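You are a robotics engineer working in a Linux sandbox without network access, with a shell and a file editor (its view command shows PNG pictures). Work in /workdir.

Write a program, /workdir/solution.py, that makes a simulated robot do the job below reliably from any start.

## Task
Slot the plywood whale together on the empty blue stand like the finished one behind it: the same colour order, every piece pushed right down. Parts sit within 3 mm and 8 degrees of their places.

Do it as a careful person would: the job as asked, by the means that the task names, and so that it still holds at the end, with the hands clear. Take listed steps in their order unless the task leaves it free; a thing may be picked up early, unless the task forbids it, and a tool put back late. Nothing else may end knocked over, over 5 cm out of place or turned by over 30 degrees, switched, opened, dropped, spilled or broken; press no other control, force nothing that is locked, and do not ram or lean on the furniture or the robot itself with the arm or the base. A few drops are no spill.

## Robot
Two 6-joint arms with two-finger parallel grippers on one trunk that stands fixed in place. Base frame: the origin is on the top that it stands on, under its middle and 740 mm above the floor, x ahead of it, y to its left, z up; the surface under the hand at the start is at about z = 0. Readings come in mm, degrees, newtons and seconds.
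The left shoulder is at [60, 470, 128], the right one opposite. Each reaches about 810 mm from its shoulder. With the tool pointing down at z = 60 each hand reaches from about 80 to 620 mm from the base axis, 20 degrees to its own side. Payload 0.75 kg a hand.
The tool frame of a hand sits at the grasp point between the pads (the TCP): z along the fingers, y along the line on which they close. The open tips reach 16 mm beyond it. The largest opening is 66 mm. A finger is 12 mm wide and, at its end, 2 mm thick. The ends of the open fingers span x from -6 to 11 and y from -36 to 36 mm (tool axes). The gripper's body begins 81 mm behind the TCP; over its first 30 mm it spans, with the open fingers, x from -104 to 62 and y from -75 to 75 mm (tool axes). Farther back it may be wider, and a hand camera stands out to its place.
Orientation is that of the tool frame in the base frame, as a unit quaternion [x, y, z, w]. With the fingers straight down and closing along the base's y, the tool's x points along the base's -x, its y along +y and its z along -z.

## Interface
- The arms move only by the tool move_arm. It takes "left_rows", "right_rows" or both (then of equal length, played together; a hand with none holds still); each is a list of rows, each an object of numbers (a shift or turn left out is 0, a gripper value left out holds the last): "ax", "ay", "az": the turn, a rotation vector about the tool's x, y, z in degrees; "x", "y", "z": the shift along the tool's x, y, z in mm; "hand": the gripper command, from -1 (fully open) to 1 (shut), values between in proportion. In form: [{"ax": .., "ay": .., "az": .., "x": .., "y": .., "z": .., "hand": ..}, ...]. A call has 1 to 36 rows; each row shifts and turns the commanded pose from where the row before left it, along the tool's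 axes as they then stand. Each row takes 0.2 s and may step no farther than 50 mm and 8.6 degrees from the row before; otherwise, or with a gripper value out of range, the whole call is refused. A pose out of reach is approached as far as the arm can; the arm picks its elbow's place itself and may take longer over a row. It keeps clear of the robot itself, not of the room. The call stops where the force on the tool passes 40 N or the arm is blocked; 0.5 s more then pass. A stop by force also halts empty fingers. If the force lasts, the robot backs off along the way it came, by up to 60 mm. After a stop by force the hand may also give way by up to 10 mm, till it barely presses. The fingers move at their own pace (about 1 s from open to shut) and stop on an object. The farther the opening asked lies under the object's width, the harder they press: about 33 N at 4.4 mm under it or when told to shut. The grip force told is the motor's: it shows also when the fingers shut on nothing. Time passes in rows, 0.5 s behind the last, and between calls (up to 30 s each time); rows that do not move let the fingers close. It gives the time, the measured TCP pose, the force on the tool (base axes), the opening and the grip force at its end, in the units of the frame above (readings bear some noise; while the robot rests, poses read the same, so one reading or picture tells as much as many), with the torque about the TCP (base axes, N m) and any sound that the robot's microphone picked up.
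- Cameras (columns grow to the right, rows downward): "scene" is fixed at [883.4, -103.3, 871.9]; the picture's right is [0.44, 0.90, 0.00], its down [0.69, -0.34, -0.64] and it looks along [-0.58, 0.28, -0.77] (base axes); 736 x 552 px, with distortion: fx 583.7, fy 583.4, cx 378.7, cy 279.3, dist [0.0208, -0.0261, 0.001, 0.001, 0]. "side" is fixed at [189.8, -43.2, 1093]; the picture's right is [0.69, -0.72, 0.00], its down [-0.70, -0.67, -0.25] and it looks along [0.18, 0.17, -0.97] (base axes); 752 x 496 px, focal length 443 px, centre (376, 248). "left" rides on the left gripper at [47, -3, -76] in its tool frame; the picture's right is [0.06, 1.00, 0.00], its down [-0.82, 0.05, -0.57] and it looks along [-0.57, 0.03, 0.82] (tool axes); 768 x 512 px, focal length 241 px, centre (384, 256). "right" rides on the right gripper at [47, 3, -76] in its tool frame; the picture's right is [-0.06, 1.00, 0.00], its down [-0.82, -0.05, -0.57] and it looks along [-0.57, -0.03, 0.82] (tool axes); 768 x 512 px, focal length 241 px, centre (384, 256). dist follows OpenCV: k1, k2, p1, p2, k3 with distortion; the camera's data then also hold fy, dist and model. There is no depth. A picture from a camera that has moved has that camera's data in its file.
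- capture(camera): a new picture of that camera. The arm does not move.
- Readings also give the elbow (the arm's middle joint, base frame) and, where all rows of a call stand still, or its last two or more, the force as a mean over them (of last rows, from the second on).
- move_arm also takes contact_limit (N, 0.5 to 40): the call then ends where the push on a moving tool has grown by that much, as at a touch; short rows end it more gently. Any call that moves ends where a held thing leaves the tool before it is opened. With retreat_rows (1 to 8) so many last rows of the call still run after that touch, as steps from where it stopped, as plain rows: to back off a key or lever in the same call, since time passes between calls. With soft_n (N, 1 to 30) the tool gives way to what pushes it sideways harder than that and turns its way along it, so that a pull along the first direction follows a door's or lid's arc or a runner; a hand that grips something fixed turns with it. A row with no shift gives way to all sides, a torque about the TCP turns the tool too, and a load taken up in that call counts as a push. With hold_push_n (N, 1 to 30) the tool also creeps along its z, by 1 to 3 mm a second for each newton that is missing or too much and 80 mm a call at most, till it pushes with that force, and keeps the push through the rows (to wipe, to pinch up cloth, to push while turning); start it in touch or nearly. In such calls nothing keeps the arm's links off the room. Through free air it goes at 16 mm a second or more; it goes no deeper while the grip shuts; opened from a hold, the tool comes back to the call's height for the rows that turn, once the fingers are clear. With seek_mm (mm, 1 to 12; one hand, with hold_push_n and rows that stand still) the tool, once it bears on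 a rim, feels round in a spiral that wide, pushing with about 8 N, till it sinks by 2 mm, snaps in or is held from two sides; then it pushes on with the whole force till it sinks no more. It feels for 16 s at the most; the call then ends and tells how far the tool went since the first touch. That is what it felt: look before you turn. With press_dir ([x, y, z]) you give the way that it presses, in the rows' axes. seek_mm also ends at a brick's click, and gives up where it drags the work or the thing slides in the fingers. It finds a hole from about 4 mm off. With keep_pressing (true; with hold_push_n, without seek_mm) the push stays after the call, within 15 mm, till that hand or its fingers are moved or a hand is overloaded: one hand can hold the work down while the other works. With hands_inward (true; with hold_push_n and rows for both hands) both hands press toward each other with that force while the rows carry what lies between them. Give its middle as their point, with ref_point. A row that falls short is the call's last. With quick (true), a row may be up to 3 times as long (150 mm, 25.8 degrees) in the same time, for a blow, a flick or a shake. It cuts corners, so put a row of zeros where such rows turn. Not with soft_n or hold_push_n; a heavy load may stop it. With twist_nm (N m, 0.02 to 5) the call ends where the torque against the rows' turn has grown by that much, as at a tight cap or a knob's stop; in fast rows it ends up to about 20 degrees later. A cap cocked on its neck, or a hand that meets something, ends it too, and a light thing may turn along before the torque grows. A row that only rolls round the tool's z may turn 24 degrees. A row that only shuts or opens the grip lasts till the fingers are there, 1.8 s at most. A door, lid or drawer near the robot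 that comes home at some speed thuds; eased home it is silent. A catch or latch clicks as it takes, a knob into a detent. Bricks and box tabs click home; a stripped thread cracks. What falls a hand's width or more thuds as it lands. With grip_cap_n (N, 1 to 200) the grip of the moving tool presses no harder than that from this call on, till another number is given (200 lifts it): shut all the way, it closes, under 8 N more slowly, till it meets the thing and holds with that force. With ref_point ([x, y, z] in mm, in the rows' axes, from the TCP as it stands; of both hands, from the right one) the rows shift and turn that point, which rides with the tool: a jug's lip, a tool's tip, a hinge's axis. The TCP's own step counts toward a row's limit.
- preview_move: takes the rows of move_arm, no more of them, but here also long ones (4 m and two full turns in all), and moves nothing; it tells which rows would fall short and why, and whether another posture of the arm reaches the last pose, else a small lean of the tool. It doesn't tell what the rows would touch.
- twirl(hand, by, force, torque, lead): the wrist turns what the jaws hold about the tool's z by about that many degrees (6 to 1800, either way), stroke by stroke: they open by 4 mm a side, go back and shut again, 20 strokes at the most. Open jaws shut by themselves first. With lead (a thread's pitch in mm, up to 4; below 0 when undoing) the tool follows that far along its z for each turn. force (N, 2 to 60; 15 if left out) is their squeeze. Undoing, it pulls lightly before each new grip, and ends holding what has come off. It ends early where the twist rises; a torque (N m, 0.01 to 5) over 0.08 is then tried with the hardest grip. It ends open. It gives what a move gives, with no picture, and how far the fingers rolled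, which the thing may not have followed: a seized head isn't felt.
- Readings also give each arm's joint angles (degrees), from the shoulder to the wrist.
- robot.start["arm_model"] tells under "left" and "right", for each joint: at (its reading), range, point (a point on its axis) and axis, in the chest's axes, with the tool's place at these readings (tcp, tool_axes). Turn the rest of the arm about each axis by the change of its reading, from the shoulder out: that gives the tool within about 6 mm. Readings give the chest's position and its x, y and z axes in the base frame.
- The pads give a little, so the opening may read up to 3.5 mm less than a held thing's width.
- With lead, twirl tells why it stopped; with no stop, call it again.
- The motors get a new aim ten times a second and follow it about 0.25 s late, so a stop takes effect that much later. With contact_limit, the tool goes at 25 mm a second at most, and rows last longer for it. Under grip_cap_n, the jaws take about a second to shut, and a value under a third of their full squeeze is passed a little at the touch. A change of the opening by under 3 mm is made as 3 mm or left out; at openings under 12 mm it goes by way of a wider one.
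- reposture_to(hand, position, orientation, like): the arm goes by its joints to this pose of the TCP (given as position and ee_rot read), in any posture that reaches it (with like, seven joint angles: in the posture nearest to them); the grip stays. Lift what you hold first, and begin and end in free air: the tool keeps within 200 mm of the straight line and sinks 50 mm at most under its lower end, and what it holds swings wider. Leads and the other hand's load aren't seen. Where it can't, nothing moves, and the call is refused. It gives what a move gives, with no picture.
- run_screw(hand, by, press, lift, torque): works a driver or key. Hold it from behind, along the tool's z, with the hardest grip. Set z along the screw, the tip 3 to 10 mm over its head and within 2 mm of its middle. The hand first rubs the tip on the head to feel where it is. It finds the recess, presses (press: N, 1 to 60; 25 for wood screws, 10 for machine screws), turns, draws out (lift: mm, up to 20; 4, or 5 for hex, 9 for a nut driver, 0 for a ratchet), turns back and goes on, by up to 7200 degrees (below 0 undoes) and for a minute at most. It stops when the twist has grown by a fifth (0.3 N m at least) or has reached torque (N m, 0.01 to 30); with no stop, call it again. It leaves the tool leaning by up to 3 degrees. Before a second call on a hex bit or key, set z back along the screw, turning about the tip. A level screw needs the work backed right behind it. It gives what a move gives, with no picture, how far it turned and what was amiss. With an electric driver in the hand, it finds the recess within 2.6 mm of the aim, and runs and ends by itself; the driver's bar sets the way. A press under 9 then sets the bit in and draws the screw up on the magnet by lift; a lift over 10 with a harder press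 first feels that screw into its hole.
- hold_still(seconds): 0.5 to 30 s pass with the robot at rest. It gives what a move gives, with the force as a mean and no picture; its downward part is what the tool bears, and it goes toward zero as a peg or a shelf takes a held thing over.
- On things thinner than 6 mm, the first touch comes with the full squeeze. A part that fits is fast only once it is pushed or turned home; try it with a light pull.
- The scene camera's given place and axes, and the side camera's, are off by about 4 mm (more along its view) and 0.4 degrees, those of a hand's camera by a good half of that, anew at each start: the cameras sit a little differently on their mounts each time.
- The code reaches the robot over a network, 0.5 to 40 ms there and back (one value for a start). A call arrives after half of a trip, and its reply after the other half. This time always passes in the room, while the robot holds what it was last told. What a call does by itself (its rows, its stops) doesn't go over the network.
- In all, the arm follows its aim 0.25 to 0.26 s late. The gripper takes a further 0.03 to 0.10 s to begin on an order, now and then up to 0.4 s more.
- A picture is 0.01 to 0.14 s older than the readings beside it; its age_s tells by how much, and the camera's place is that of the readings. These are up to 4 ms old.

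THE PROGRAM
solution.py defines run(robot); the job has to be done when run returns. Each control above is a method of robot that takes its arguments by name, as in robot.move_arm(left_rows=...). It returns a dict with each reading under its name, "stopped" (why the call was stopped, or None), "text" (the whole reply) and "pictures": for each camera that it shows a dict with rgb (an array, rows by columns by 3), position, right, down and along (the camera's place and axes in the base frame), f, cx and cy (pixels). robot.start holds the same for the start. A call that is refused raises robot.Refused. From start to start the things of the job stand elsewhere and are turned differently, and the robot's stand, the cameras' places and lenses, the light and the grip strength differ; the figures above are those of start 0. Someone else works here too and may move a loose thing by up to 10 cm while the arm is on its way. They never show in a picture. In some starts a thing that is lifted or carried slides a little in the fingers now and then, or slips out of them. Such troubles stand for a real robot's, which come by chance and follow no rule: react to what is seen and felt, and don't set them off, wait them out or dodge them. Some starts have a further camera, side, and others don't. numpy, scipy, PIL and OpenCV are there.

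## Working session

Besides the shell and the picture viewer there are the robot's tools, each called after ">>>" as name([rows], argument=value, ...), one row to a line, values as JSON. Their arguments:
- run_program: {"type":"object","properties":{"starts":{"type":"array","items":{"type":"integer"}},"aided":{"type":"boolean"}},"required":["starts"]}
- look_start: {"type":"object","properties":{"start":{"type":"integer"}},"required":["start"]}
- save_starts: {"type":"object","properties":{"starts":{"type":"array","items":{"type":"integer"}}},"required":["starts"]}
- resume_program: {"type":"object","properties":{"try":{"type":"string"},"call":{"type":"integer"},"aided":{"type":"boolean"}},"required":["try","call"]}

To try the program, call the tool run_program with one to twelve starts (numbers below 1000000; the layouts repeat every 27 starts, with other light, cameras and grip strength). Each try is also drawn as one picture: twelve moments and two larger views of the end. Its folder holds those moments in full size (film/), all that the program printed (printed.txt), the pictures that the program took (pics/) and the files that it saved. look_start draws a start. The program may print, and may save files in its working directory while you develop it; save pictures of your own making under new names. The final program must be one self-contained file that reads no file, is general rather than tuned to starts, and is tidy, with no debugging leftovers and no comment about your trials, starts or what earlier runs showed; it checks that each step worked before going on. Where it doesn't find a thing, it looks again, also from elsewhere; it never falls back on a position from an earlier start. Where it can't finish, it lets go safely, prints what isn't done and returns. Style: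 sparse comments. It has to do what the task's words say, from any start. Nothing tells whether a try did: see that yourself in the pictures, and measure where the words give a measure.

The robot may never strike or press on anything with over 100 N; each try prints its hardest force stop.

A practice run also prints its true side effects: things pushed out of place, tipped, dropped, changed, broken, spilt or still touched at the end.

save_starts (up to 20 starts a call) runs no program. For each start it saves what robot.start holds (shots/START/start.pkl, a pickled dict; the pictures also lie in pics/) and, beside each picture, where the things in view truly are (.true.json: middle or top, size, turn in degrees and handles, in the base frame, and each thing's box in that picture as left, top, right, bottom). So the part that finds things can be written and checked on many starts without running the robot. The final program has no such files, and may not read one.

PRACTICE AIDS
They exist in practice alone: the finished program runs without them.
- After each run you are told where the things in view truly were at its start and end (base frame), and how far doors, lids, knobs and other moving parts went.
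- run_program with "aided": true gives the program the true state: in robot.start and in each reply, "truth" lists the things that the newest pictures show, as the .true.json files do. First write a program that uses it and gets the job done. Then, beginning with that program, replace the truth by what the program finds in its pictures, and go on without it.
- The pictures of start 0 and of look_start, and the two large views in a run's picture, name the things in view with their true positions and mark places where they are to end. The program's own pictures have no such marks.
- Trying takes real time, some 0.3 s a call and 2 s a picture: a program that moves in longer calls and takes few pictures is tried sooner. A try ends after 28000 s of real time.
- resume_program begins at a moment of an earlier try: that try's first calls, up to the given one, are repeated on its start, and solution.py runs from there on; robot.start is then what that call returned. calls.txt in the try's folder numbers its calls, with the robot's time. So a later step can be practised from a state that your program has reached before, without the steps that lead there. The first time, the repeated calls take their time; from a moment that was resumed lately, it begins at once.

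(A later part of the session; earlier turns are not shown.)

```bash
cd /workdir; ls -la . src dev runs; wc -l src/*.py; cat dev/build.sh dev/watchdog.py
```

```text
.:
total 100
drwxr-xr-x  9 agent agent  4096 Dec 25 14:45 .
drwxr-xr-x 22 root  root   4096 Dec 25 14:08 ..
drwxr-xr-x  2 agent agent  4096 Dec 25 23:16 __pycache__
drwxr-xr-x  4 agent agent  4096 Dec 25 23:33 dev
drwxr-xr-x  2 agent agent  4096 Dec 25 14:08 pics
drwxr-xr-x 15 agent agent  4096 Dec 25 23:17 runs
drwxr-xr-x 42 agent agent  4096 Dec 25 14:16 shots
-rw-r--r--  1 agent agent 65121 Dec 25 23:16 solution.py
drwxr-xr-x  2 agent agent  4096 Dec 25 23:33 src
drwxr-xr-x  3 agent agent  4096 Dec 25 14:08 start0

dev:
total 4404
drwxr-xr-x 4 agent agent    4096 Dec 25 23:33 .
drwxr-xr-x 9 agent agent    4096 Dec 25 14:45 ..
-rw-r--r-- 1 agent agent 1951808 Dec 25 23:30 a.png
-rw-r--r-- 1 agent agent  828978 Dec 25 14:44 b.png
-rw-r--r-- 1 agent agent    2617 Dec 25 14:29 ba.py
-rw-r--r-- 1 agent agent    2003 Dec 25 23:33 base.py
-rw-r--r-- 1 agent agent     904 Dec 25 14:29 bodyP.npy
-rwxr-xr-x 1 agent agent     219 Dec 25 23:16 build.sh
-rw-r--r-- 1 agent agent 1264882 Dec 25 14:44 c.png
-rw-r--r-- 1 agent agent    1065 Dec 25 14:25 colstat.py
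-rw-r--r-- 1 agent agent    1150 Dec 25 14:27 dbg.py
-rw-r--r-- 1 agent agent    1200 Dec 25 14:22 exp1.py
-rw-r--r-- 1 agent agent    1276 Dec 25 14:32 exp2.py
-rw-r--r-- 1 agent agent    1176 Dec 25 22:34 exp3.py
-rw-r--r-- 1 agent agent    2211 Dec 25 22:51 exp4.py
-rw-r--r-- 1 agent agent    1651 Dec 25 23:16 exp5.py
-rw-r--r-- 1 agent agent    1030 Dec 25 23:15 f1.py
-rw-r--r-- 1 agent agent    1502 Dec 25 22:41 k1.py
-rw-r--r-- 1 agent agent    2563 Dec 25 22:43 k2.py
-rw-r--r-- 1 agent agent     448 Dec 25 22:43 k3.py
-rw-r--r-- 1 agent agent    1600 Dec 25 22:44 k4.py
-rw-r--r-- 1 agent agent   87314 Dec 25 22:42 k_008_start17.pkl
-rw-r--r-- 1 agent agent   85817 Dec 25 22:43 k_008_start22.pkl
-rw-r--r-- 1 agent agent   87701 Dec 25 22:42 k_008_start3.pkl
-rw-r--r-- 1 agent agent    3411 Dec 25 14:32 lib0.py
-rw-r--r-- 1 agent agent    3398 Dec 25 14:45 lib1.py
-rw-r--r-- 1 agent agent     990 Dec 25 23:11 m.py
-rw-r--r-- 1 agent agent     716 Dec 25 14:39 mast.py
-rw-r--r-- 1 agent agent    1461 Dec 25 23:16 mock.py
-rw-r--r-- 1 agent agent     453 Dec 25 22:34 mock0.py
-rw-r--r-- 1 agent agent     775 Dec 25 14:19 mont.py
-rw-r--r-- 1 agent agent     576 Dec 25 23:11 s1.py
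-rw-r--r-- 1 agent agent    3486 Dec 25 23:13 s2.py
-rw-r--r-- 1 agent agent    1094 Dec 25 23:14 s3.py
-rw-r--r-- 1 agent agent    1092 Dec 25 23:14 s4.py
-rw-r--r-- 1 agent agent    1350 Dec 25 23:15 s5.py
-rw-r--r-- 1 agent agent     420 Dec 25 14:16 sheet.py
drwxr-xr-x 2 agent agent    4096 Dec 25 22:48 src_old
drwxr-xr-x 2 agent agent    4096 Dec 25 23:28 src_v2
-rw-r--r-- 1 agent agent    1159 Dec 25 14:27 t1.py
-rw-r--r-- 1 agent agent    1716 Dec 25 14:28 t2.py
-rw-r--r-- 1 agent agent    2480 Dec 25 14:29 t3.py
-rw-r--r-- 1 agent agent    1082 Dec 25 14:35 t4.py
-rw-r--r-- 1 agent agent     881 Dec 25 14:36 t5.py
-rw-r--r-- 1 agent agent     807 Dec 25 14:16 tab.py
-rw-r--r-- 1 agent agent    6132 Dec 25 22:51 trace.py
-rw-r--r-- 1 agent agent    1958 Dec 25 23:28 v1.py
-rw-r--r-- 1 agent agent     849 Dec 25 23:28 v2.py
-rw-r--r-- 1 agent agent     760 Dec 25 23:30 v3.py
-rw-r--r-- 1 agent agent    1520 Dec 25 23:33 v4.py
-rw-r--r-- 1 agent agent     227 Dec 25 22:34 watchdog.py
-rw-r--r-- 1 agent agent     774 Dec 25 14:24 zoom.py

runs:
total 60
drwxr-xr-x 15 agent agent 4096 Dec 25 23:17 .
drwxr-xr-x  9 agent agent 4096 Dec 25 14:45 ..
drwxr-xr-x  3 agent agent 4096 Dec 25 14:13 002_start1
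drwxr-xr-x  4 agent agent 4096 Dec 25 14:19 004_start0
drwxr-xr-x  4 agent agent 4096 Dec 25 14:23 005_start2
drwxr-xr-x  4 agent agent 4096 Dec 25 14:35 006_start0
drwxr-xr-x  4 agent agent 4096 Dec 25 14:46 007_start17
drwxr-xr-x  4 agent agent 4096 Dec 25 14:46 007_start3
drwxr-xr-x  4 agent agent 4096 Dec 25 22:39 008_start17
drwxr-xr-x  4 agent agent 4096 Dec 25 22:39 008_start22
drwxr-xr-x  4 agent agent 4096 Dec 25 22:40 008_start3
drwxr-xr-x  5 agent agent 4096 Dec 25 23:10 009_start17
drwxr-xr-x  5 agent agent 4096 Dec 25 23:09 009_start3
drwxr-xr-x  4 agent agent 4096 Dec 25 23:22 010_start11
drwxr-xr-x  4 agent agent 4096 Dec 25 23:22 010_start5

src:
total 88
drwxr-xr-x 2 agent agent  4096 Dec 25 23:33 .
drwxr-xr-x 9 agent agent  4096 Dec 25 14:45 ..
-rw-r--r-- 1 agent agent  1251 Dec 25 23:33 a_geom.py
-rw-r--r-- 1 agent agent  5935 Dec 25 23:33 b_shape.py
-rw-r--r-- 1 agent agent  3398 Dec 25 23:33 c_kit.py
-rw-r--r-- 1 agent agent 19572 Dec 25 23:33 d_vision.py
-rw-r--r-- 1 agent agent 15995 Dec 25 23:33 e_arm.py
-rw-r--r-- 1 agent agent  4862 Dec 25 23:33 f_plan.py
-rw-r--r-- 1 agent agent  6717 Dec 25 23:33 g_cell.py
-rw-r--r-- 1 agent agent 11369 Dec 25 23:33 h_survey.py
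   54 src/a_geom.py
  111 src/b_shape.py
   64 src/c_kit.py
  370 src/d_vision.py
  326 src/e_arm.py
   96 src/f_plan.py
  133 src/g_cell.py
  205 src/h_survey.py
 1359 total
#!/bin/bash
# build.sh seconds files...
cd /workdir; T=$1; shift; cat "$@" dev/watchdog.py | sed "s/WATCHDOG/$T/" > solution.py; python3 -m py_compile solution.py && wc -l solution.py; grep -n "while " solution.py
true


import faulthandler, sys
_run = run
def run(robot):
    faulthandler.dump_traceback_later(WATCHDOG, exit=True, file=sys.__stderr__)
    try:
        _run(robot)
    finally:
        faulthandler.cancel_dump_traceback_later()
```

```bash
cd /workdir; cat src/a_geom.py src/b_shape.py src/c_kit.py
```

```text
import itertools
from collections import namedtuple

import cv2
import numpy as np
from scipy import ndimage
from scipy.optimize import linear_sum_assignment
from scipy.spatial.distance import cdist
from scipy.spatial.transform import Rotation


# ---------------------------------------------------------------- frames

def frame(p=(0, 0, 0), R=np.eye(3)):
    T = np.eye(4)
    T[:3, :3], T[:3, 3] = R, p
    return T


def shift(x=0.0, y=0.0, z=0.0):
    return frame((x, y, z))


def turn(axis, degrees):
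    return frame(R=Rotation.from_euler(axis, degrees, degrees=True).as_matrix())


def inv(T):
    return frame(-T[:3, :3].T @ T[:3, 3], T[:3, :3].T)


def apply(T, points):
    return np.asarray(points, float) @ T[:3, :3].T + T[:3, 3]


def from_vec(v):
    """Six numbers (a shift in mm, a rotation vector in degrees) as a frame."""
    return frame(v[:3], Rotation.from_rotvec(v[3:], degrees=True).as_matrix())


def to_vec(T):
    return np.r_[T[:3, 3], Rotation.from_matrix(T[:3, :3]).as_rotvec(degrees=True)]


def heading(T):
    return np.degrees(np.arctan2(T[1, 0], T[0, 0]))


def on_table(x, y, yaw):
    return shift(x, y) @ turn("z", yaw)


def unit(v):
    return v / np.maximum(np.linalg.norm(v, axis=-1, keepdims=True), 1e-9)


# ---------------------------------------------------------------- shapes

class Shape:
    """An extruded outline: an upright plate (x, z) or a slab that lies flat (x, y)."""
    CELL, RIM = 0.5, 12.0

    def __init__(self, outline, thick, upright=True, bevel=0.3):
        poly = np.array(outline, float)
        if cv2.contourArea(poly.astype(np.float32), oriented=True) < 0:
            poly = poly[::-1]
        self.poly, self.half, self.bevel = poly, thick / 2, bevel
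        self.place = turn("x", 90) if upright else shift(z=thick / 2)
        sides = np.roll(poly, -1, 0) - poly
        self.side_normal = unit(sides[:, ::-1] * [1, -1])
        before = np.roll(sides, 1, 0)
        self.convex = before[:, 0] * sides[:, 1] - before[:, 1] * sides[:, 0] > 0
        ends = np.cumsum(np.linalg.norm(sides, axis=1))
        along = np.arange(0.6, ends[-1], 1.25)
        k = np.searchsorted(ends, along)
        self.rim = poly[k] + sides[k] - unit(sides[k]) * (ends[k] - along)[:, None]
        self.rim_normal = self.side_normal[k]
        self.low, self.high = poly.min(0), poly.max(0)
        self.middle = apply(self.place, np.r_[(self.low + self.high) / 2, 0])
        self.radius = np.linalg.norm(np.r_[self.high - self.low, thick]) / 2
        size = np.ceil((self.high - self.low + 2 * self.RIM) / self.CELL).astype(int)
        mask = np.zeros(size[::-1], np.uint8)
        cv2.fillPoly(mask, [np.round(self.cells(poly) * 16).astype(np.int32)], 1, shift=4)
        self.field = (ndimage.distance_transform_edt(mask == 0) - ndimage.distance_transform_edt(mask)) * self.CELL
        pitch, margin = np.sqrt((mask.sum() * self.CELL ** 2) / 50).round(), 1.5 + 1.2 * self.half
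        around = (self.rim + margin * self.rim_normal)[::int(pitch)]
        self.within = np.vstack([self.in_space(self.inner_points(pitch, 1.5), w) for w in ([0] if upright else [-self.half, self.half])])
        self.around = self.in_space((around[self.outside(around) > 0.8 * margin] / 2).round() * 2)

    def in_space(self, uv, w=0.0):
        return apply(self.place, np.c_[uv, np.full(len(uv), w)])

    def cells(self, uv):
        return (uv - self.low + self.RIM) / self.CELL

    def outside(self, uv):
        """Signed distance from the outline."""
        c = self.cells(uv)
        k = np.clip(np.round(c), 0, np.array(self.field.shape[::-1]) - 1).astype(int)
        return self.field[k[..., 1], k[..., 0]] + np.linalg.norm(np.maximum(abs(c - k) - 0.5, 0), axis=-1) * self.CELL

    def distance(self, points):
        p = apply(inv(self.place), points)
        d = np.stack([self.outside(p[..., :2]), abs(p[..., 2]) - self.half], -1)
        return np.linalg.norm(np.maximum(d, 0), axis=-1) + np.minimum(d.max(-1), 0)

    def inner_points(self, pitch, margin):
        nx, ny = (self.high - self.low) // pitch / 2
        grid = np.mgrid[-nx:nx + 0.5, -ny:ny + 0.5].reshape(2, -1).T * pitch + (self.low + self.high) / 2
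        return grid[self.outside(grid) < -margin]

    def balls(self, T):
        """Balls that fill a plate which lies at T."""
        spots = np.vstack([(self.rim - self.half * self.rim_normal)[::5], self.inner_points(14, 6)])
        return np.c_[apply(T, self.in_space(spots)), np.full(len(spots), self.half)]

    def contour(self, eye):
        """Points of the silhouette seen from eye, with the surface normals there."""
        eye = apply(inv(self.place), eye)
        facing = ((eye[:2] - self.rim) * self.rim_normal).sum(1) > 0
        points, tangents, outward = [], [], []
        for s in (-1, 1):
            k = facing != (s * eye[2] > self.half)
            n, one = self.rim_normal[k], np.ones((k.sum(), 1))
            points.append(np.hstack([self.rim[k] - self.bevel * n, one * s * (self.half - self.bevel)]))
            tangents.append(np.hstack([n[:, ::-1] * [-1, 1], 0 * one]))
            outward.append(np.hstack([n, s * one]))
        facing = ((eye[:2] - self.poly) * self.side_normal).sum(1) > 0
        k = self.convex & (facing != np.roll(facing, 1))
        n, one = unit(self.side_normal + np.roll(self.side_normal, 1, 0))[k], np.ones((k.sum(), 1))
        for w in np.linspace(-1, 1, int(self.half * 1.4)) * (self.half - 1.2 - self.bevel):
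            points.append(np.hstack([self.poly[k] - self.bevel * n, w * one]))
            tangents.append(one * [0, 0, 1])
            outward.append(np.hstack([n, 0 * one]))
        points, tangents, outward = map(np.vstack, (points, tangents, outward))
        normals = unit(np.cross(tangents, points - eye))
        normals *= np.sign((normals * outward).sum(1))[:, None]
        R = self.place[:3, :3]
        return apply(self.place, points + self.bevel * normals), normals @ R.T

    def hit(self, eye, points):
        """Where the rays from eye through the points first enter the shape (1: at the point)."""
        back = inv(self.place)
        eye = apply(back, eye)
        rays = apply(back, points) - eye
        with np.errstate(divide="ignore", invalid="ignore"):
            a, b = (np.r_[self.low, -self.half] - eye) / rays, (np.r_[self.high, self.half] - eye) / rays
        t, end = np.maximum(np.minimum(a, b).max(1), 0), np.maximum(a, b).min(1)
        found = np.full(len(rays), np.inf)
        speed = np.linalg.norm(rays[:, :2], axis=1) + 1e-6
        live = np.flatnonzero(t <= end)
        for _ in range(40):
            if not len(live):
                break
            d = self.outside(eye[:2] + rays[live, :2] * t[live, None])
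            found[live[d < 0]] = t[live[d < 0]]
            t[live] += np.maximum(d, 0.7) / speed[live]
            live = live[(d >= 0) & (t[live] <= end[live])]
        return found


def rounded_box(length, width, radius):
    arc = np.radians(np.linspace(0, 90, 5))
    corner = np.c_[length / 2 - radius + radius * np.cos(arc), width / 2 - radius + radius * np.sin(arc)]
    return np.vstack([corner, corner[::-1] * [-1, 1], -corner, corner[::-1] * [1, -1]])


# ---------------------------------------------------------------- the kit (mm)

PLY = 6.0
GROOVES = [shift(x, 0, 8) @ turn("z", -90) for x in (-63, -21, 21, 63)]
IN_RAIL, ON_STAND, STAND_TOP = shift(z=8), shift(-6.6, 0, 9.7), 24.0
# from the head: place along the back, slot bottom, the back's height on the head's and on the tail's side
SLOTS = [(-89.1, 111.8, 126.7, 130.9), (-59.3, 85.9, 133.6, 133.9), (-31.4, 84.7, 132.9, 131.4), (-3.5, 82.7, 128.3, 125.5),
         (24.4, 78.7, 120.5, 116.8), (52.3, 72.6, 110.3, 105.7), (80.3, 67.6, 98.8, 95.5), (135.8, 120.7, 138.8, 136.8)]
RIB_SIZES = {"red": (58, 106), "orange": (57.6, 104.5), "yellow": (55.6, 99.3), "green": (52.7, 91.2), "blue": (48.6, 81), "purple": (43.9, 70)}
TABS = [(-69.2, -33.7), (46.9, 70.2)]


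def back_slot(x, bottom, left, right):
    lip = min(left, right)
    side = np.array([(5.5, lip), (3.45, lip - 4.9), (3.45, bottom)])
    return [(x + 5.5, right + 0.01), *(side + [x, 0]), *(side[::-1] * [-1, 1] + [x, 0]), (x - 5.5, left + 0.01)]


def body_outline():
    line = [(-122.2, 75.8), (-120.1, 64.4), (-115.4, 54.3), (-108, 46.2), (-99, 41.8), (-85.5, 39.3)]
    for a, b in TABS:
        line += [(a, 38.4), (a, 1.2), (a + 1, 0.2), (b - 1, 0.2), (b, 1.2), (b, 38.8)]
    line += [(85.6, 41.2), (100.4, 44.5), (115.6, 50.3), (129.4, 58.7), (140.7, 70), (148.2, 84), (152.4, 99.6),
             (154.4, 114.3), (153.1, 126.3), (147.7, 134.2), *back_slot(*SLOTS[-1]), (122.8, 134.5), (119, 127.7),
             (118.4, 117.4), (116.8, 106.9), (112, 100.4), (104.6, 95.8), (95.8, 94.5)]
    for slot in SLOTS[-2::-1]:
        line += back_slot(*slot)
    return line + [(-100.3, 123.6), (-110.3, 115.9), (-117.6, 105.3), (-121.7, 90.4)]


def slotted(half, depth):
    """A symmetric piece from the right half of its outline, with a slot up from its foot."""
    half = np.vstack([[(3.3, depth), (3.3, 5), (5.5, 0)], half])
    return np.vstack([half, half[half[:, 0] > 0][::-1] * [-1, 1]])


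def arc(x, z, radius, first, last, count):
    angle = np.radians(np.linspace(first, last, count))
    return (radius * np.c_[np.cos(angle), np.sin(angle)] + [x, z]).round(2)


def rib_outline(width, height, power=2.62, cut=0.82):
    circle = arc(0, 0, 1000, -np.degrees(np.arcsin(cut ** (power / 2))), 90, 26) / 1000
    oval = np.sign(circle) * abs(circle) ** (2 / power)
    return slotted((oval + [0, cut]) * [width / 2, height / (1 + cut)], height / 2 - 1)


def in_slot(slot, depth):
    return shift(slot[0], 0, slot[1] - depth) @ turn("z", 90)


DEPTHS = [18.2, *(height / 2 - 1 for _, height in RIB_SIZES.values()), 18.2]
SPOUT = slotted([(14, 0), (15, 1), (15, 40.5), *arc(17, 50.5, 10, -85, 112, 12), (11, 59), *arc(0, 60, 11, 15, 90, 6)], DEPTHS[0])
TAIL = slotted([(15.5, 0), (17.2, 3), (17, 16), (17.6, 27), (19, 31.8), (21.3, 35.5), (26.9, 40.6), (34, 45.5), (37.6, 49), (40.2, 53.1),
                (42.4, 57.5), (43.4, 62), (43.3, 65.3), (42.3, 68), (40, 69.9), (37.2, 70.8), (28.2, 70.9), (19.2, 69.2), (14.8, 67.5),
                (10.8, 65), (5, 59.3), (2.6, 57.2), (0, 56.5)], DEPTHS[-1])

BODY = Shape(body_outline(), PLY)
PIECES = [Shape(line, PLY) for line in [SPOUT, *(rib_outline(*size) for size in RIB_SIZES.values()), TAIL]]
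STAND = Shape(rounded_box(220, 90, 6), STAND_TOP, False, 0.8)
RAIL = Shape(rounded_box(200, 56, 4), 22, False, 2)
BLOCK = Shape(rounded_box(176, 84, 4), 22, False, 2)
```

```bash
cd /workdir; cat src/d_vision.py
```

```text
# ---------------------------------------------------------------- what is where

class Thing:
    """A frame that rides on its parent, with a shape and a colour if it can be seen."""

    def __init__(self, name, parent=None, pose=np.eye(4), shape=None, colour=""):
        self.name, self.parent, self.pose, self.shape, self.colour = name, parent, pose, shape, colour

    def world(self):
        return self.pose if self.parent is None else self.parent.world() @ self.pose

    def rides_on(self, other):
        return self is other or (self.parent is not None and self.parent.rides_on(other))

    def nudge(self, move):
        self.pose = self.pose @ from_vec(move)

    def lever(self):
        return np.eye(6)


def carry_over(T):
    """Turns a small move of the frame T into the same move of the frame that T is given in."""
    R, M = T[:3, :3], np.zeros((6, 6))
    M[:3, :3], M[3:, 3:], M[:3, 3:] = R, R, np.radians(np.cross(T[:3, 3], R.T).T)
    return M


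class Belief:
    """How far off the things may be: one covariance over six numbers (mm, degrees) for each."""

    def __init__(self):
        self.things, self.cov = [], np.zeros((0, 0))

    def span(self, thing):
        if thing not in self.things:
            self.things.append(thing)
            self.cov = np.pad(self.cov, (0, 6))
        first = 6 * self.things.index(thing)
        return slice(first, first + 6)

    def loosen(self, thing, give, about=np.eye(4)):
        k, root = self.span(thing), carry_over(about) * give
        self.cov[k, k] += root @ root.T

    def put(self, thing, parent, pose, give, about=np.eye(4)):
        k = self.span(thing)
        self.cov[k], self.cov[:, k], thing.parent, thing.pose = 0, 0, parent, pose
        self.loosen(thing, give, about)

    def slopes(self, thing, reference):
        """How each of the numbers moves the thing, in its own axes, against the reference."""
        back, A = inv(thing.world()), np.zeros((6, len(self.cov)))
        for node in self.things:
            sign = thing.rides_on(node) - (reference is not None and reference.rides_on(node))
            if sign:
                A[:, self.span(node)] = sign * carry_over(back @ node.world()) @ node.lever()
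        return A

    def spread(self, thing, reference=None):
        A = self.slopes(thing, reference)
        return np.sqrt(np.diag(A @ self.cov @ A.T).clip(0))

    def remember(self):
        return [(t, dict(vars(t))) for t in self.things], self.cov.copy()

    def recall(self, memory):
        for thing, state in memory[0]:
            vars(thing).update(state)
        self.cov = memory[1].copy()


# ---------------------------------------------------------------- seeing

# hue, its spread, least and most saturation, after balancing on the table's colour
COLOURS = {"red": (0, 9, 0.5, 1), "orange": (22, 8, 0.7, 1), "yellow": (46, 9, 0.66, 1), "green": (112, 26, 0.35, 1),
           "teal": (179, 20, 0.25, 1), "blue": (221, 14, 0.36, 1), "purple": (277, 22, 0.3, 1),
           "wood": (26, 8, 0.4, 0.66), "table": (48, 9, 0.33, 0.6), "white": (0, 999, 0, 0.3)}
TABLE_RGB = np.array([1.0, 0.88, 0.535])


def step(x, width):
    return np.clip(0.5 + x / width, 0, 1)


def likeness(rgb, colour):
    """How well balanced pixels (0 to 1) fit a colour's name, from 0 to 1."""
    if colour == "rib":
        return np.max([likeness(rgb, each) for each in RIB_SIZES], axis=0)
    hsv = cv2.cvtColor(np.ascontiguousarray(rgb, np.float32).reshape(-1, 1, 3), cv2.COLOR_RGB2HSV).reshape(rgb.shape)
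    hue, sat, value = np.moveaxis(hsv, -1, 0)
    mid, spread, low, high = COLOURS[colour]
    off = abs((hue - mid + 180) % 360 - 180)
    return (step(spread * 1.2 - off, spread * 0.8) * step(sat - low + (low == 0), 0.12) * step(high - sat + (high == 1), 0.1)
            * step(value - (0.28 if colour == "white" else 0.06), 0.06))


def table_balance(rgb):
    """Channel gains that give the table its usual colour."""
    rgb, gains = rgb[::4, ::4].astype(np.float32) / 255, np.ones(3)
    hue, sat, value = np.moveaxis(cv2.cvtColor(rgb, cv2.COLOR_RGB2HSV), -1, 0)
    table = (hue > 33) & (hue < 65) & (sat > 0.28) & (sat < 0.68) & (value > 0.2) & (value < 0.95)
    if table.mean() > 0.03:
        gains = TABLE_RGB / np.median(rgb[table] / rgb[table].sum(1, keepdims=True), axis=0)
    return np.clip(gains / gains.mean(), 0.8, 1.25)


def camera_pose(picture):
    R = np.array([picture["right"], picture["down"], picture["along"]], float).T
    return frame(picture["position"], Rotation.from_matrix(R).as_matrix())


def sample(image, px):
    flat = np.clip(px, -1e4, 1e4).reshape(-1, 2).astype(np.float32)
    count = len(flat)
    flat = np.vstack([flat, np.zeros((1024 - count % 1024, 2), np.float32)]).reshape(-1, 1024, 2)
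    out = cv2.remap(image, flat, None, cv2.INTER_LINEAR, borderMode=cv2.BORDER_REPLICATE)
    return out.reshape((-1,) + image.shape[2:])[:count].reshape(px.shape[:-1] + image.shape[2:])


class Eye:
    """What a camera can see past the robot, which is given as balls."""

    def __init__(self, picture, camera, balls):
        self.camera, self.dist = camera, picture.get("dist")
        self.size = np.array(picture["rgb"].shape[1::-1])
        self.f = np.array([picture["f"], picture.get("fy", picture["f"])])
        self.centre = np.array([picture["cx"], picture["cy"]]) - 0.5
        self.cover = np.full(self.size[::-1], 5000, np.float32)
        centres, radii = apply(inv(camera.world()), balls[:, :3]), balls[:, 3:] + 1.5
        away = np.linalg.norm(centres, axis=1, keepdims=True)
        u = unit(np.cross(centres, [0.01, 1, 0]))
        v, angle = np.cross(unit(centres), u), np.radians(np.arange(0, 360, 30))[:, None, None]
        rings = self.pixels(centres + radii * 1.04 * (u * np.cos(angle) + v * np.sin(angle))).clip(-3000, 3000).astype(np.int32)
        for k in np.argsort(-away[:, 0]):
            if centres[k, 2] > radii[k, 0]:
                cv2.fillConvexPoly(self.cover, rings[:, k].copy(), float(away[k, 0] - radii[k, 0] / 2))

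    def pixels(self, local):
        xy = local[..., :2] / np.maximum(local[..., 2:], 1.0)
        if self.dist is not None:
            k1, k2, p1, p2, k3 = self.dist
            r2 = np.minimum((xy ** 2).sum(-1, keepdims=True), 1.5)
            xy = (xy * (1 + r2 * (k1 + r2 * (k2 + r2 * k3))) + 2 * xy * (xy @ [p2, p1])[..., None] + r2 * [p2, p1])
        return xy * self.f + self.centre

    def open_at(self, px, away):
        return ((px > 2) & (px < self.size - 3)).all(-1) & (sample(self.cover, px) > away)

    def project(self, points):
        """The points' pixels, and whether they are in the picture and in front of the robot."""
        local = apply(inv(self.camera.world()), points)
        px = self.pixels(local)
        return px, (local[..., 2] > 15) & self.open_at(px, np.linalg.norm(local, axis=-1))

    def first_hits(self, points, things):
        """For the rays through the points: how far along them each thing is met."""
        eye = self.camera.world()[:3, 3]
        rays, hits = unit(points - eye), np.full((len(things), len(points)), np.inf)
        for k, thing in enumerate(things):
            T = thing.world()
            if (np.linalg.norm(np.cross(rays, apply(T, thing.shape.middle) - eye), axis=1) < thing.shape.radius).any():
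                hits[k] = thing.shape.hit(apply(inv(T), eye), apply(inv(T), points))
        return hits

    def outline(self, thing, scene):
        """The thing's visible silhouette: its own points, their pixels, the normals, the colours behind."""
        camera = self.camera.world()
        T = inv(camera) @ thing.world()
        own, normals = thing.shape.contour(inv(T)[:3, 3])
        local, normals = apply(T, own), normals @ T[:3, :3].T
        px, across, away = self.pixels(local), unit(normals[:, :2]), np.linalg.norm(local, axis=1)
        keep = np.flatnonzero((local[:, 2] > 15) & self.open_at(px + 3 * across, away) & self.open_at(px - 2 * across, away))
        keep = keep[np.unique(np.c_[px[keep] // 2.5, across[keep] > 0.01], axis=0, return_index=True)[1]]
        own, local, normals, px, across, away = (a[keep] for a in (own, local, normals, px, across, away))
        width = 1.5 * local[:, 2:] / self.f[0]
        spots = np.vstack([local + normals * np.maximum(0.7, width), local - normals * width])
        beyond, within = np.hsplit(self.first_hits(apply(camera, spots), scene), 2)
        others = np.array([t is not thing for t in scene])
        clear = (np.minimum(beyond.min(0), within[others].min(0, initial=np.inf)) > 1 - 2 / away) & np.isinf(beyond[~others][0])
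        behind = np.where(np.isfinite(beyond.min(0)), np.array([t.colour for t in scene])[beyond.argmin(0)], "")
        return own[clear], px[clear], across[clear], behind[clear]

    def slopes(self, thing, own, across):
        """The pixels of the thing's points, and how far they go along their normals as it moves."""
        T = inv(self.camera.world()) @ thing.world()
        local = apply(T, own)
        slope = across * self.f / local[:, 2:]
        slope = np.c_[slope, -(slope * local[:, :2]).sum(1) / local[:, 2]] @ T[:3, :3]
        return self.pixels(local), np.c_[slope, np.radians(np.cross(own, slope))]


class View(Eye):
    """One picture."""

    def __init__(self, picture, camera, balls, balance):
        super().__init__(picture, camera, balls)
        self.rgb = cv2.GaussianBlur(picture["rgb"].astype(np.float32) * (balance / 255).astype(np.float32), (0, 0), 0.5)
        self.maps = {}

    def like(self, colour, blur=0.0):
        if (colour, blur) not in self.maps:
            self.maps[colour, blur] = (cv2.GaussianBlur(self.like(colour), (0, 0), blur) if blur
                                       else likeness(self.rgb, colour).astype(np.float32))
        return self.maps[colour, blur]

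    def unexplained(self, colour, known):
        """The likeness to a colour, but for where known things of that colour are."""
        free, back = np.ones(self.size[::-1], np.uint8), inv(self.camera.world())
        for thing in known:
            if thing.colour == colour or {thing.colour, colour} & {"rib"}:
                faces = [apply(back @ thing.world(), thing.shape.in_space(thing.shape.poly, w)) for w in np.linspace(-1, 1, 3) * thing.shape.half]
                for face in faces:
                    if face[:, 2].min() > 15:
                        px = self.pixels(face).round().astype(np.int32)
                        cv2.polylines(cv2.fillPoly(free, [px], 0), [px], True, 0, 3)
        return self.like(colour) * free

    def showing(self, thing, scene, colour):
        """How much like the colour each visible spot of the thing is."""
        points = apply(thing.world(), thing.shape.within)
        px, clear = self.project(points)
        clear &= self.first_hits(points, [t for t in scene if t is not thing]).min(0, initial=np.inf) > 1
        return sample(self.like(colour), px[clear])

    def find_edges(self, px, across, colour, behind, reach):
        """How far along each normal the thing's colour ends, and how plain that edge is."""
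        offsets = np.arange(-reach - 4, reach + 4.01, 0.5)
        spots = px[:, None] + across[:, None] * offsets[:, None]
        side = across[:, None, ::-1] * [1, -1]
        profile = sum(sample(self.rgb, spots + k * side) for k in (-0.8, 0, 0.8)) / 3
        mine = ndimage.uniform_filter1d(likeness(profile, colour), 3, axis=1)
        tone = np.log(profile + 0.06)
        change = tone[:, 4:] - tone[:, :-4]
        change = np.linalg.norm(change - 0.6 * change.mean(-1, keepdims=True), axis=-1)
        k = np.arange(8, len(offsets) - 8)
        strength = change[:, k - 2]
        peak = (strength >= change[:, k - 3]) & (strength > change[:, k - 1]) & (strength > 0.05)
        alike = (behind == colour)[:, None] | (colour == "white")
        score = (peak * np.minimum(strength / 0.2, 1) * (1 + 0.3 * np.minimum(strength, 1)) * mine[:, k - 4]
                 * (1 - np.where(alike, 0.5, 0.9) * mine[:, k + 4]))
        best = k[(score * np.exp(-0.5 * (offsets[k] / reach) ** 2)).argmax(1)]
        rows = np.arange(len(px))
        window = profile[rows[:, None], best[:, None] + np.arange(-4, 5)]
        contrast = window[:, 0] - window[:, -1]
        share = ((window - window[:, -1:]) * contrast[:, None]).sum(-1) / ((contrast ** 2).sum(-1)[:, None] + 1e-6)
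        fine = 0.5 * (np.clip(share, -0.2, 1.2).sum(1) - 4.5)
        return offsets[best] + np.clip(fine, -1, 1), np.minimum(score[rows, best - 8], 1)

    def swing(self, seen, scene, degrees):
        """The turn of the camera, up to so many degrees, that best lays the things on their colours."""
        marks = []
        for thing in seen:
            _, px, across, behind = self.outline(thing, scene)
            k = np.flatnonzero(behind != thing.colour)[::2]
            spots = np.vstack([px[k] - 2 * across[k], px[k] + 3 * across[k]])
            marks.append((thing.colour, 100 * np.c_[(spots - self.centre) / self.f, np.ones(len(spots))]))
        best = np.zeros(3)
        for spans, counts, blur in (((1, 1, 0.5), (13, 13, 3), degrees * 0.4), ((0.25, 0.25, 0.3), (7, 7, 5), 1.0)):
            axes = [np.linspace(-degrees, degrees, n) * span for span, n in zip(spans, counts)]
            turns = best + np.stack(np.meshgrid(*axes), -1).reshape(-1, 3)
            R, score = Rotation.from_rotvec(turns, degrees=True).as_matrix(), -((turns / degrees) ** 2).sum(1)
            for colour, rays in marks:
                inside, outside = np.hsplit(sample(self.like(colour, blur), self.pixels(rays @ R)), 2)
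                score += (inside - outside).sum(1)
            best = turns[score.argmax()]
        return np.r_[0, 0, 0, best]


class Fit:
    """Corrects the belief, cameras and arms included, till the silhouettes lie on the pictures' edges."""

    def __init__(self, belief, views, seen, scene, coarse=()):
        self.belief, self.prior, self.moved = belief, belief.cov, np.zeros(len(belief.cov))
        for view in coarse:
            A = belief.slopes(view.camera, seen[0])
            cov = A @ self.prior @ A.T
            swing = view.swing(seen, scene, float(np.clip(3 * np.sqrt(cov.diagonal()[3:].max()) + 2, 3, 11)))
            self.move_to(self.moved + self.prior @ A.T @ np.linalg.solve(cov + 0.01 * np.eye(6), swing))
        widest = np.inf
        for cap in (13, 8, 5, 3, 2):
            if cap < widest or cap == 2:
                widest = self.match(views, seen, scene, cap)
                for share in (2, 3, 4):
                    self.improve(share)
        self.surprise = self.moved @ np.linalg.solve(self.prior + 1e-6 * np.eye(len(self.prior)), self.moved)

    def move_to(self, moved):
        for thing, move in zip(self.belief.things, (moved - self.moved).reshape(-1, 6)):
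            if move.any():
                thing.nudge(move)
        self.moved = moved

    def match(self, views, seen, scene, cap):
        self.marks = []
        for view, thing in itertools.product(views, seen):
            own, px, across, behind = view.outline(thing, scene)
            if len(own) > 5:
                J = view.slopes(thing, own, across)[1] @ self.belief.slopes(thing, view.camera)
                reach = min(cap, max(2, round(3 * np.sqrt(((J @ self.prior) * J).sum(1).mean()))))
                offset, plain = view.find_edges(px, across, thing.colour, behind, reach)
                self.marks.append((view, thing, own, px + across * offset[:, None], across, plain, reach))
        return max((mark[-1] for mark in self.marks), default=0)

    def improve(self, share):
        count = len(self.moved)
        normal, pull = np.zeros((count, count)), np.zeros(count)
        for view, thing, own, found, across, plain, reach in self.marks:
            px, J = view.slopes(thing, own, across)
            miss, scale = ((found - px) * across).sum(1), max(reach / share, 0.6)
            weight = plain * (plain > 0.15) / (1 + (miss / scale) ** 2) ** 2 / max(1, scale) / (0.4 + len(own) / 80)
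            if thing.colour == "wood":
                weight /= 10
            A = self.belief.slopes(thing, view.camera)
            normal += A.T @ (J.T @ (J * weight[:, None])) @ A
            pull += A.T @ (J.T @ (miss * weight))
        cov = np.linalg.solve(np.eye(count) + self.prior @ normal, self.prior)
        self.belief.cov = (cov + cov.T) / 2
        self.move_to(self.belief.cov @ (pull + normal @ self.moved))

    def support(self, *things, view=None):
        """The share of the things' silhouette points that lie on an edge, and how many points there are."""
        good = total = 0
        for v, thing, own, found, across, plain, _ in self.marks:
            if thing in things and view in (None, v):
                miss = ((found - v.slopes(thing, own, across)[0]) * across).sum(1)
                good, total = good + ((abs(miss) < 1.2) & (plain > 0.15)).sum(), total + len(own)
        return good / max(total, 1), total


class Hunt:
    """Tells how well things would cover their colours, where the known things don't explain these."""

    def __init__(self, views, known):
        self.views, self.known, self.maps = views, known, {}

    def evidence(self, colour, points, inside):
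        total, count = 0, 0
        for view in self.views:
            if (view, colour) not in self.maps:
                own = view.unexplained(colour, self.known)
                self.maps[view, colour] = (-own, own - view.like("table"))
            px, clear = view.project(points)
            total, count = total + sample(self.maps[view, colour][inside], px) * clear, count + clear
        return (total / np.maximum(count, 1)).astype(np.float32)

    def sweep(self, group, plane, reach, degrees, pitch):
        """The best score, and the move that gives it, as the group slides and turns in the plane's x and y."""
        size = sum(thing.shape.radius for thing in group)
        marks = [(thing.colour, inside, thing.shape.radius / size / len(points), apply(inv(plane) @ thing.world(), points))
                 for thing in group for inside, points in enumerate((thing.shape.around, thing.shape.within)) if inside or thing.colour != "rib"]
        points = np.vstack([mark[3] for mark in marks])
        kinds = [(colour, inside, weight, round(z / pitch / 2) * pitch * 2) for colour, inside, weight, spots in marks for z in spots[:, 2]]
        radius = np.linalg.norm(points[:, :2], axis=1).max()
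        pad, (nx, ny) = int(radius / pitch) + 1, (np.array(reach) // pitch).astype(int)
        grid = np.moveaxis(np.mgrid[-nx - pad:nx + pad + 1, -ny - pad:ny + pad + 1, :1], 0, -1)[:, :, 0] * pitch
        layers = {(colour, inside, z): self.evidence(colour, apply(plane, grid + [0, 0, z]), inside)
                  for colour, inside, z in {(colour, inside, z) for colour, inside, _, z in kinds}}
        best = (-np.inf, None)
        for angle in np.linspace(-degrees, degrees, 2 * int(np.radians(degrees) * radius / pitch / 2) + 3):
            cells = np.round(apply(turn("z", angle), points)[:, :2] / pitch).astype(int) + pad
            score = np.zeros((2 * nx + 1, 2 * ny + 1), np.float32)
            for (i, j), (colour, inside, weight, z) in zip(cells, kinds):
                score += np.float32(weight) * layers[colour, inside, z][i:i + 2 * nx + 1, j:j + 2 * ny + 1]
            i, j = np.unravel_index(score.argmax(), score.shape)
            if score[i, j] > best[0]:
                best = (score[i, j], plane @ on_table((i - nx) * pitch, (j - ny) * pitch, angle) @ inv(plane))
        return best
```

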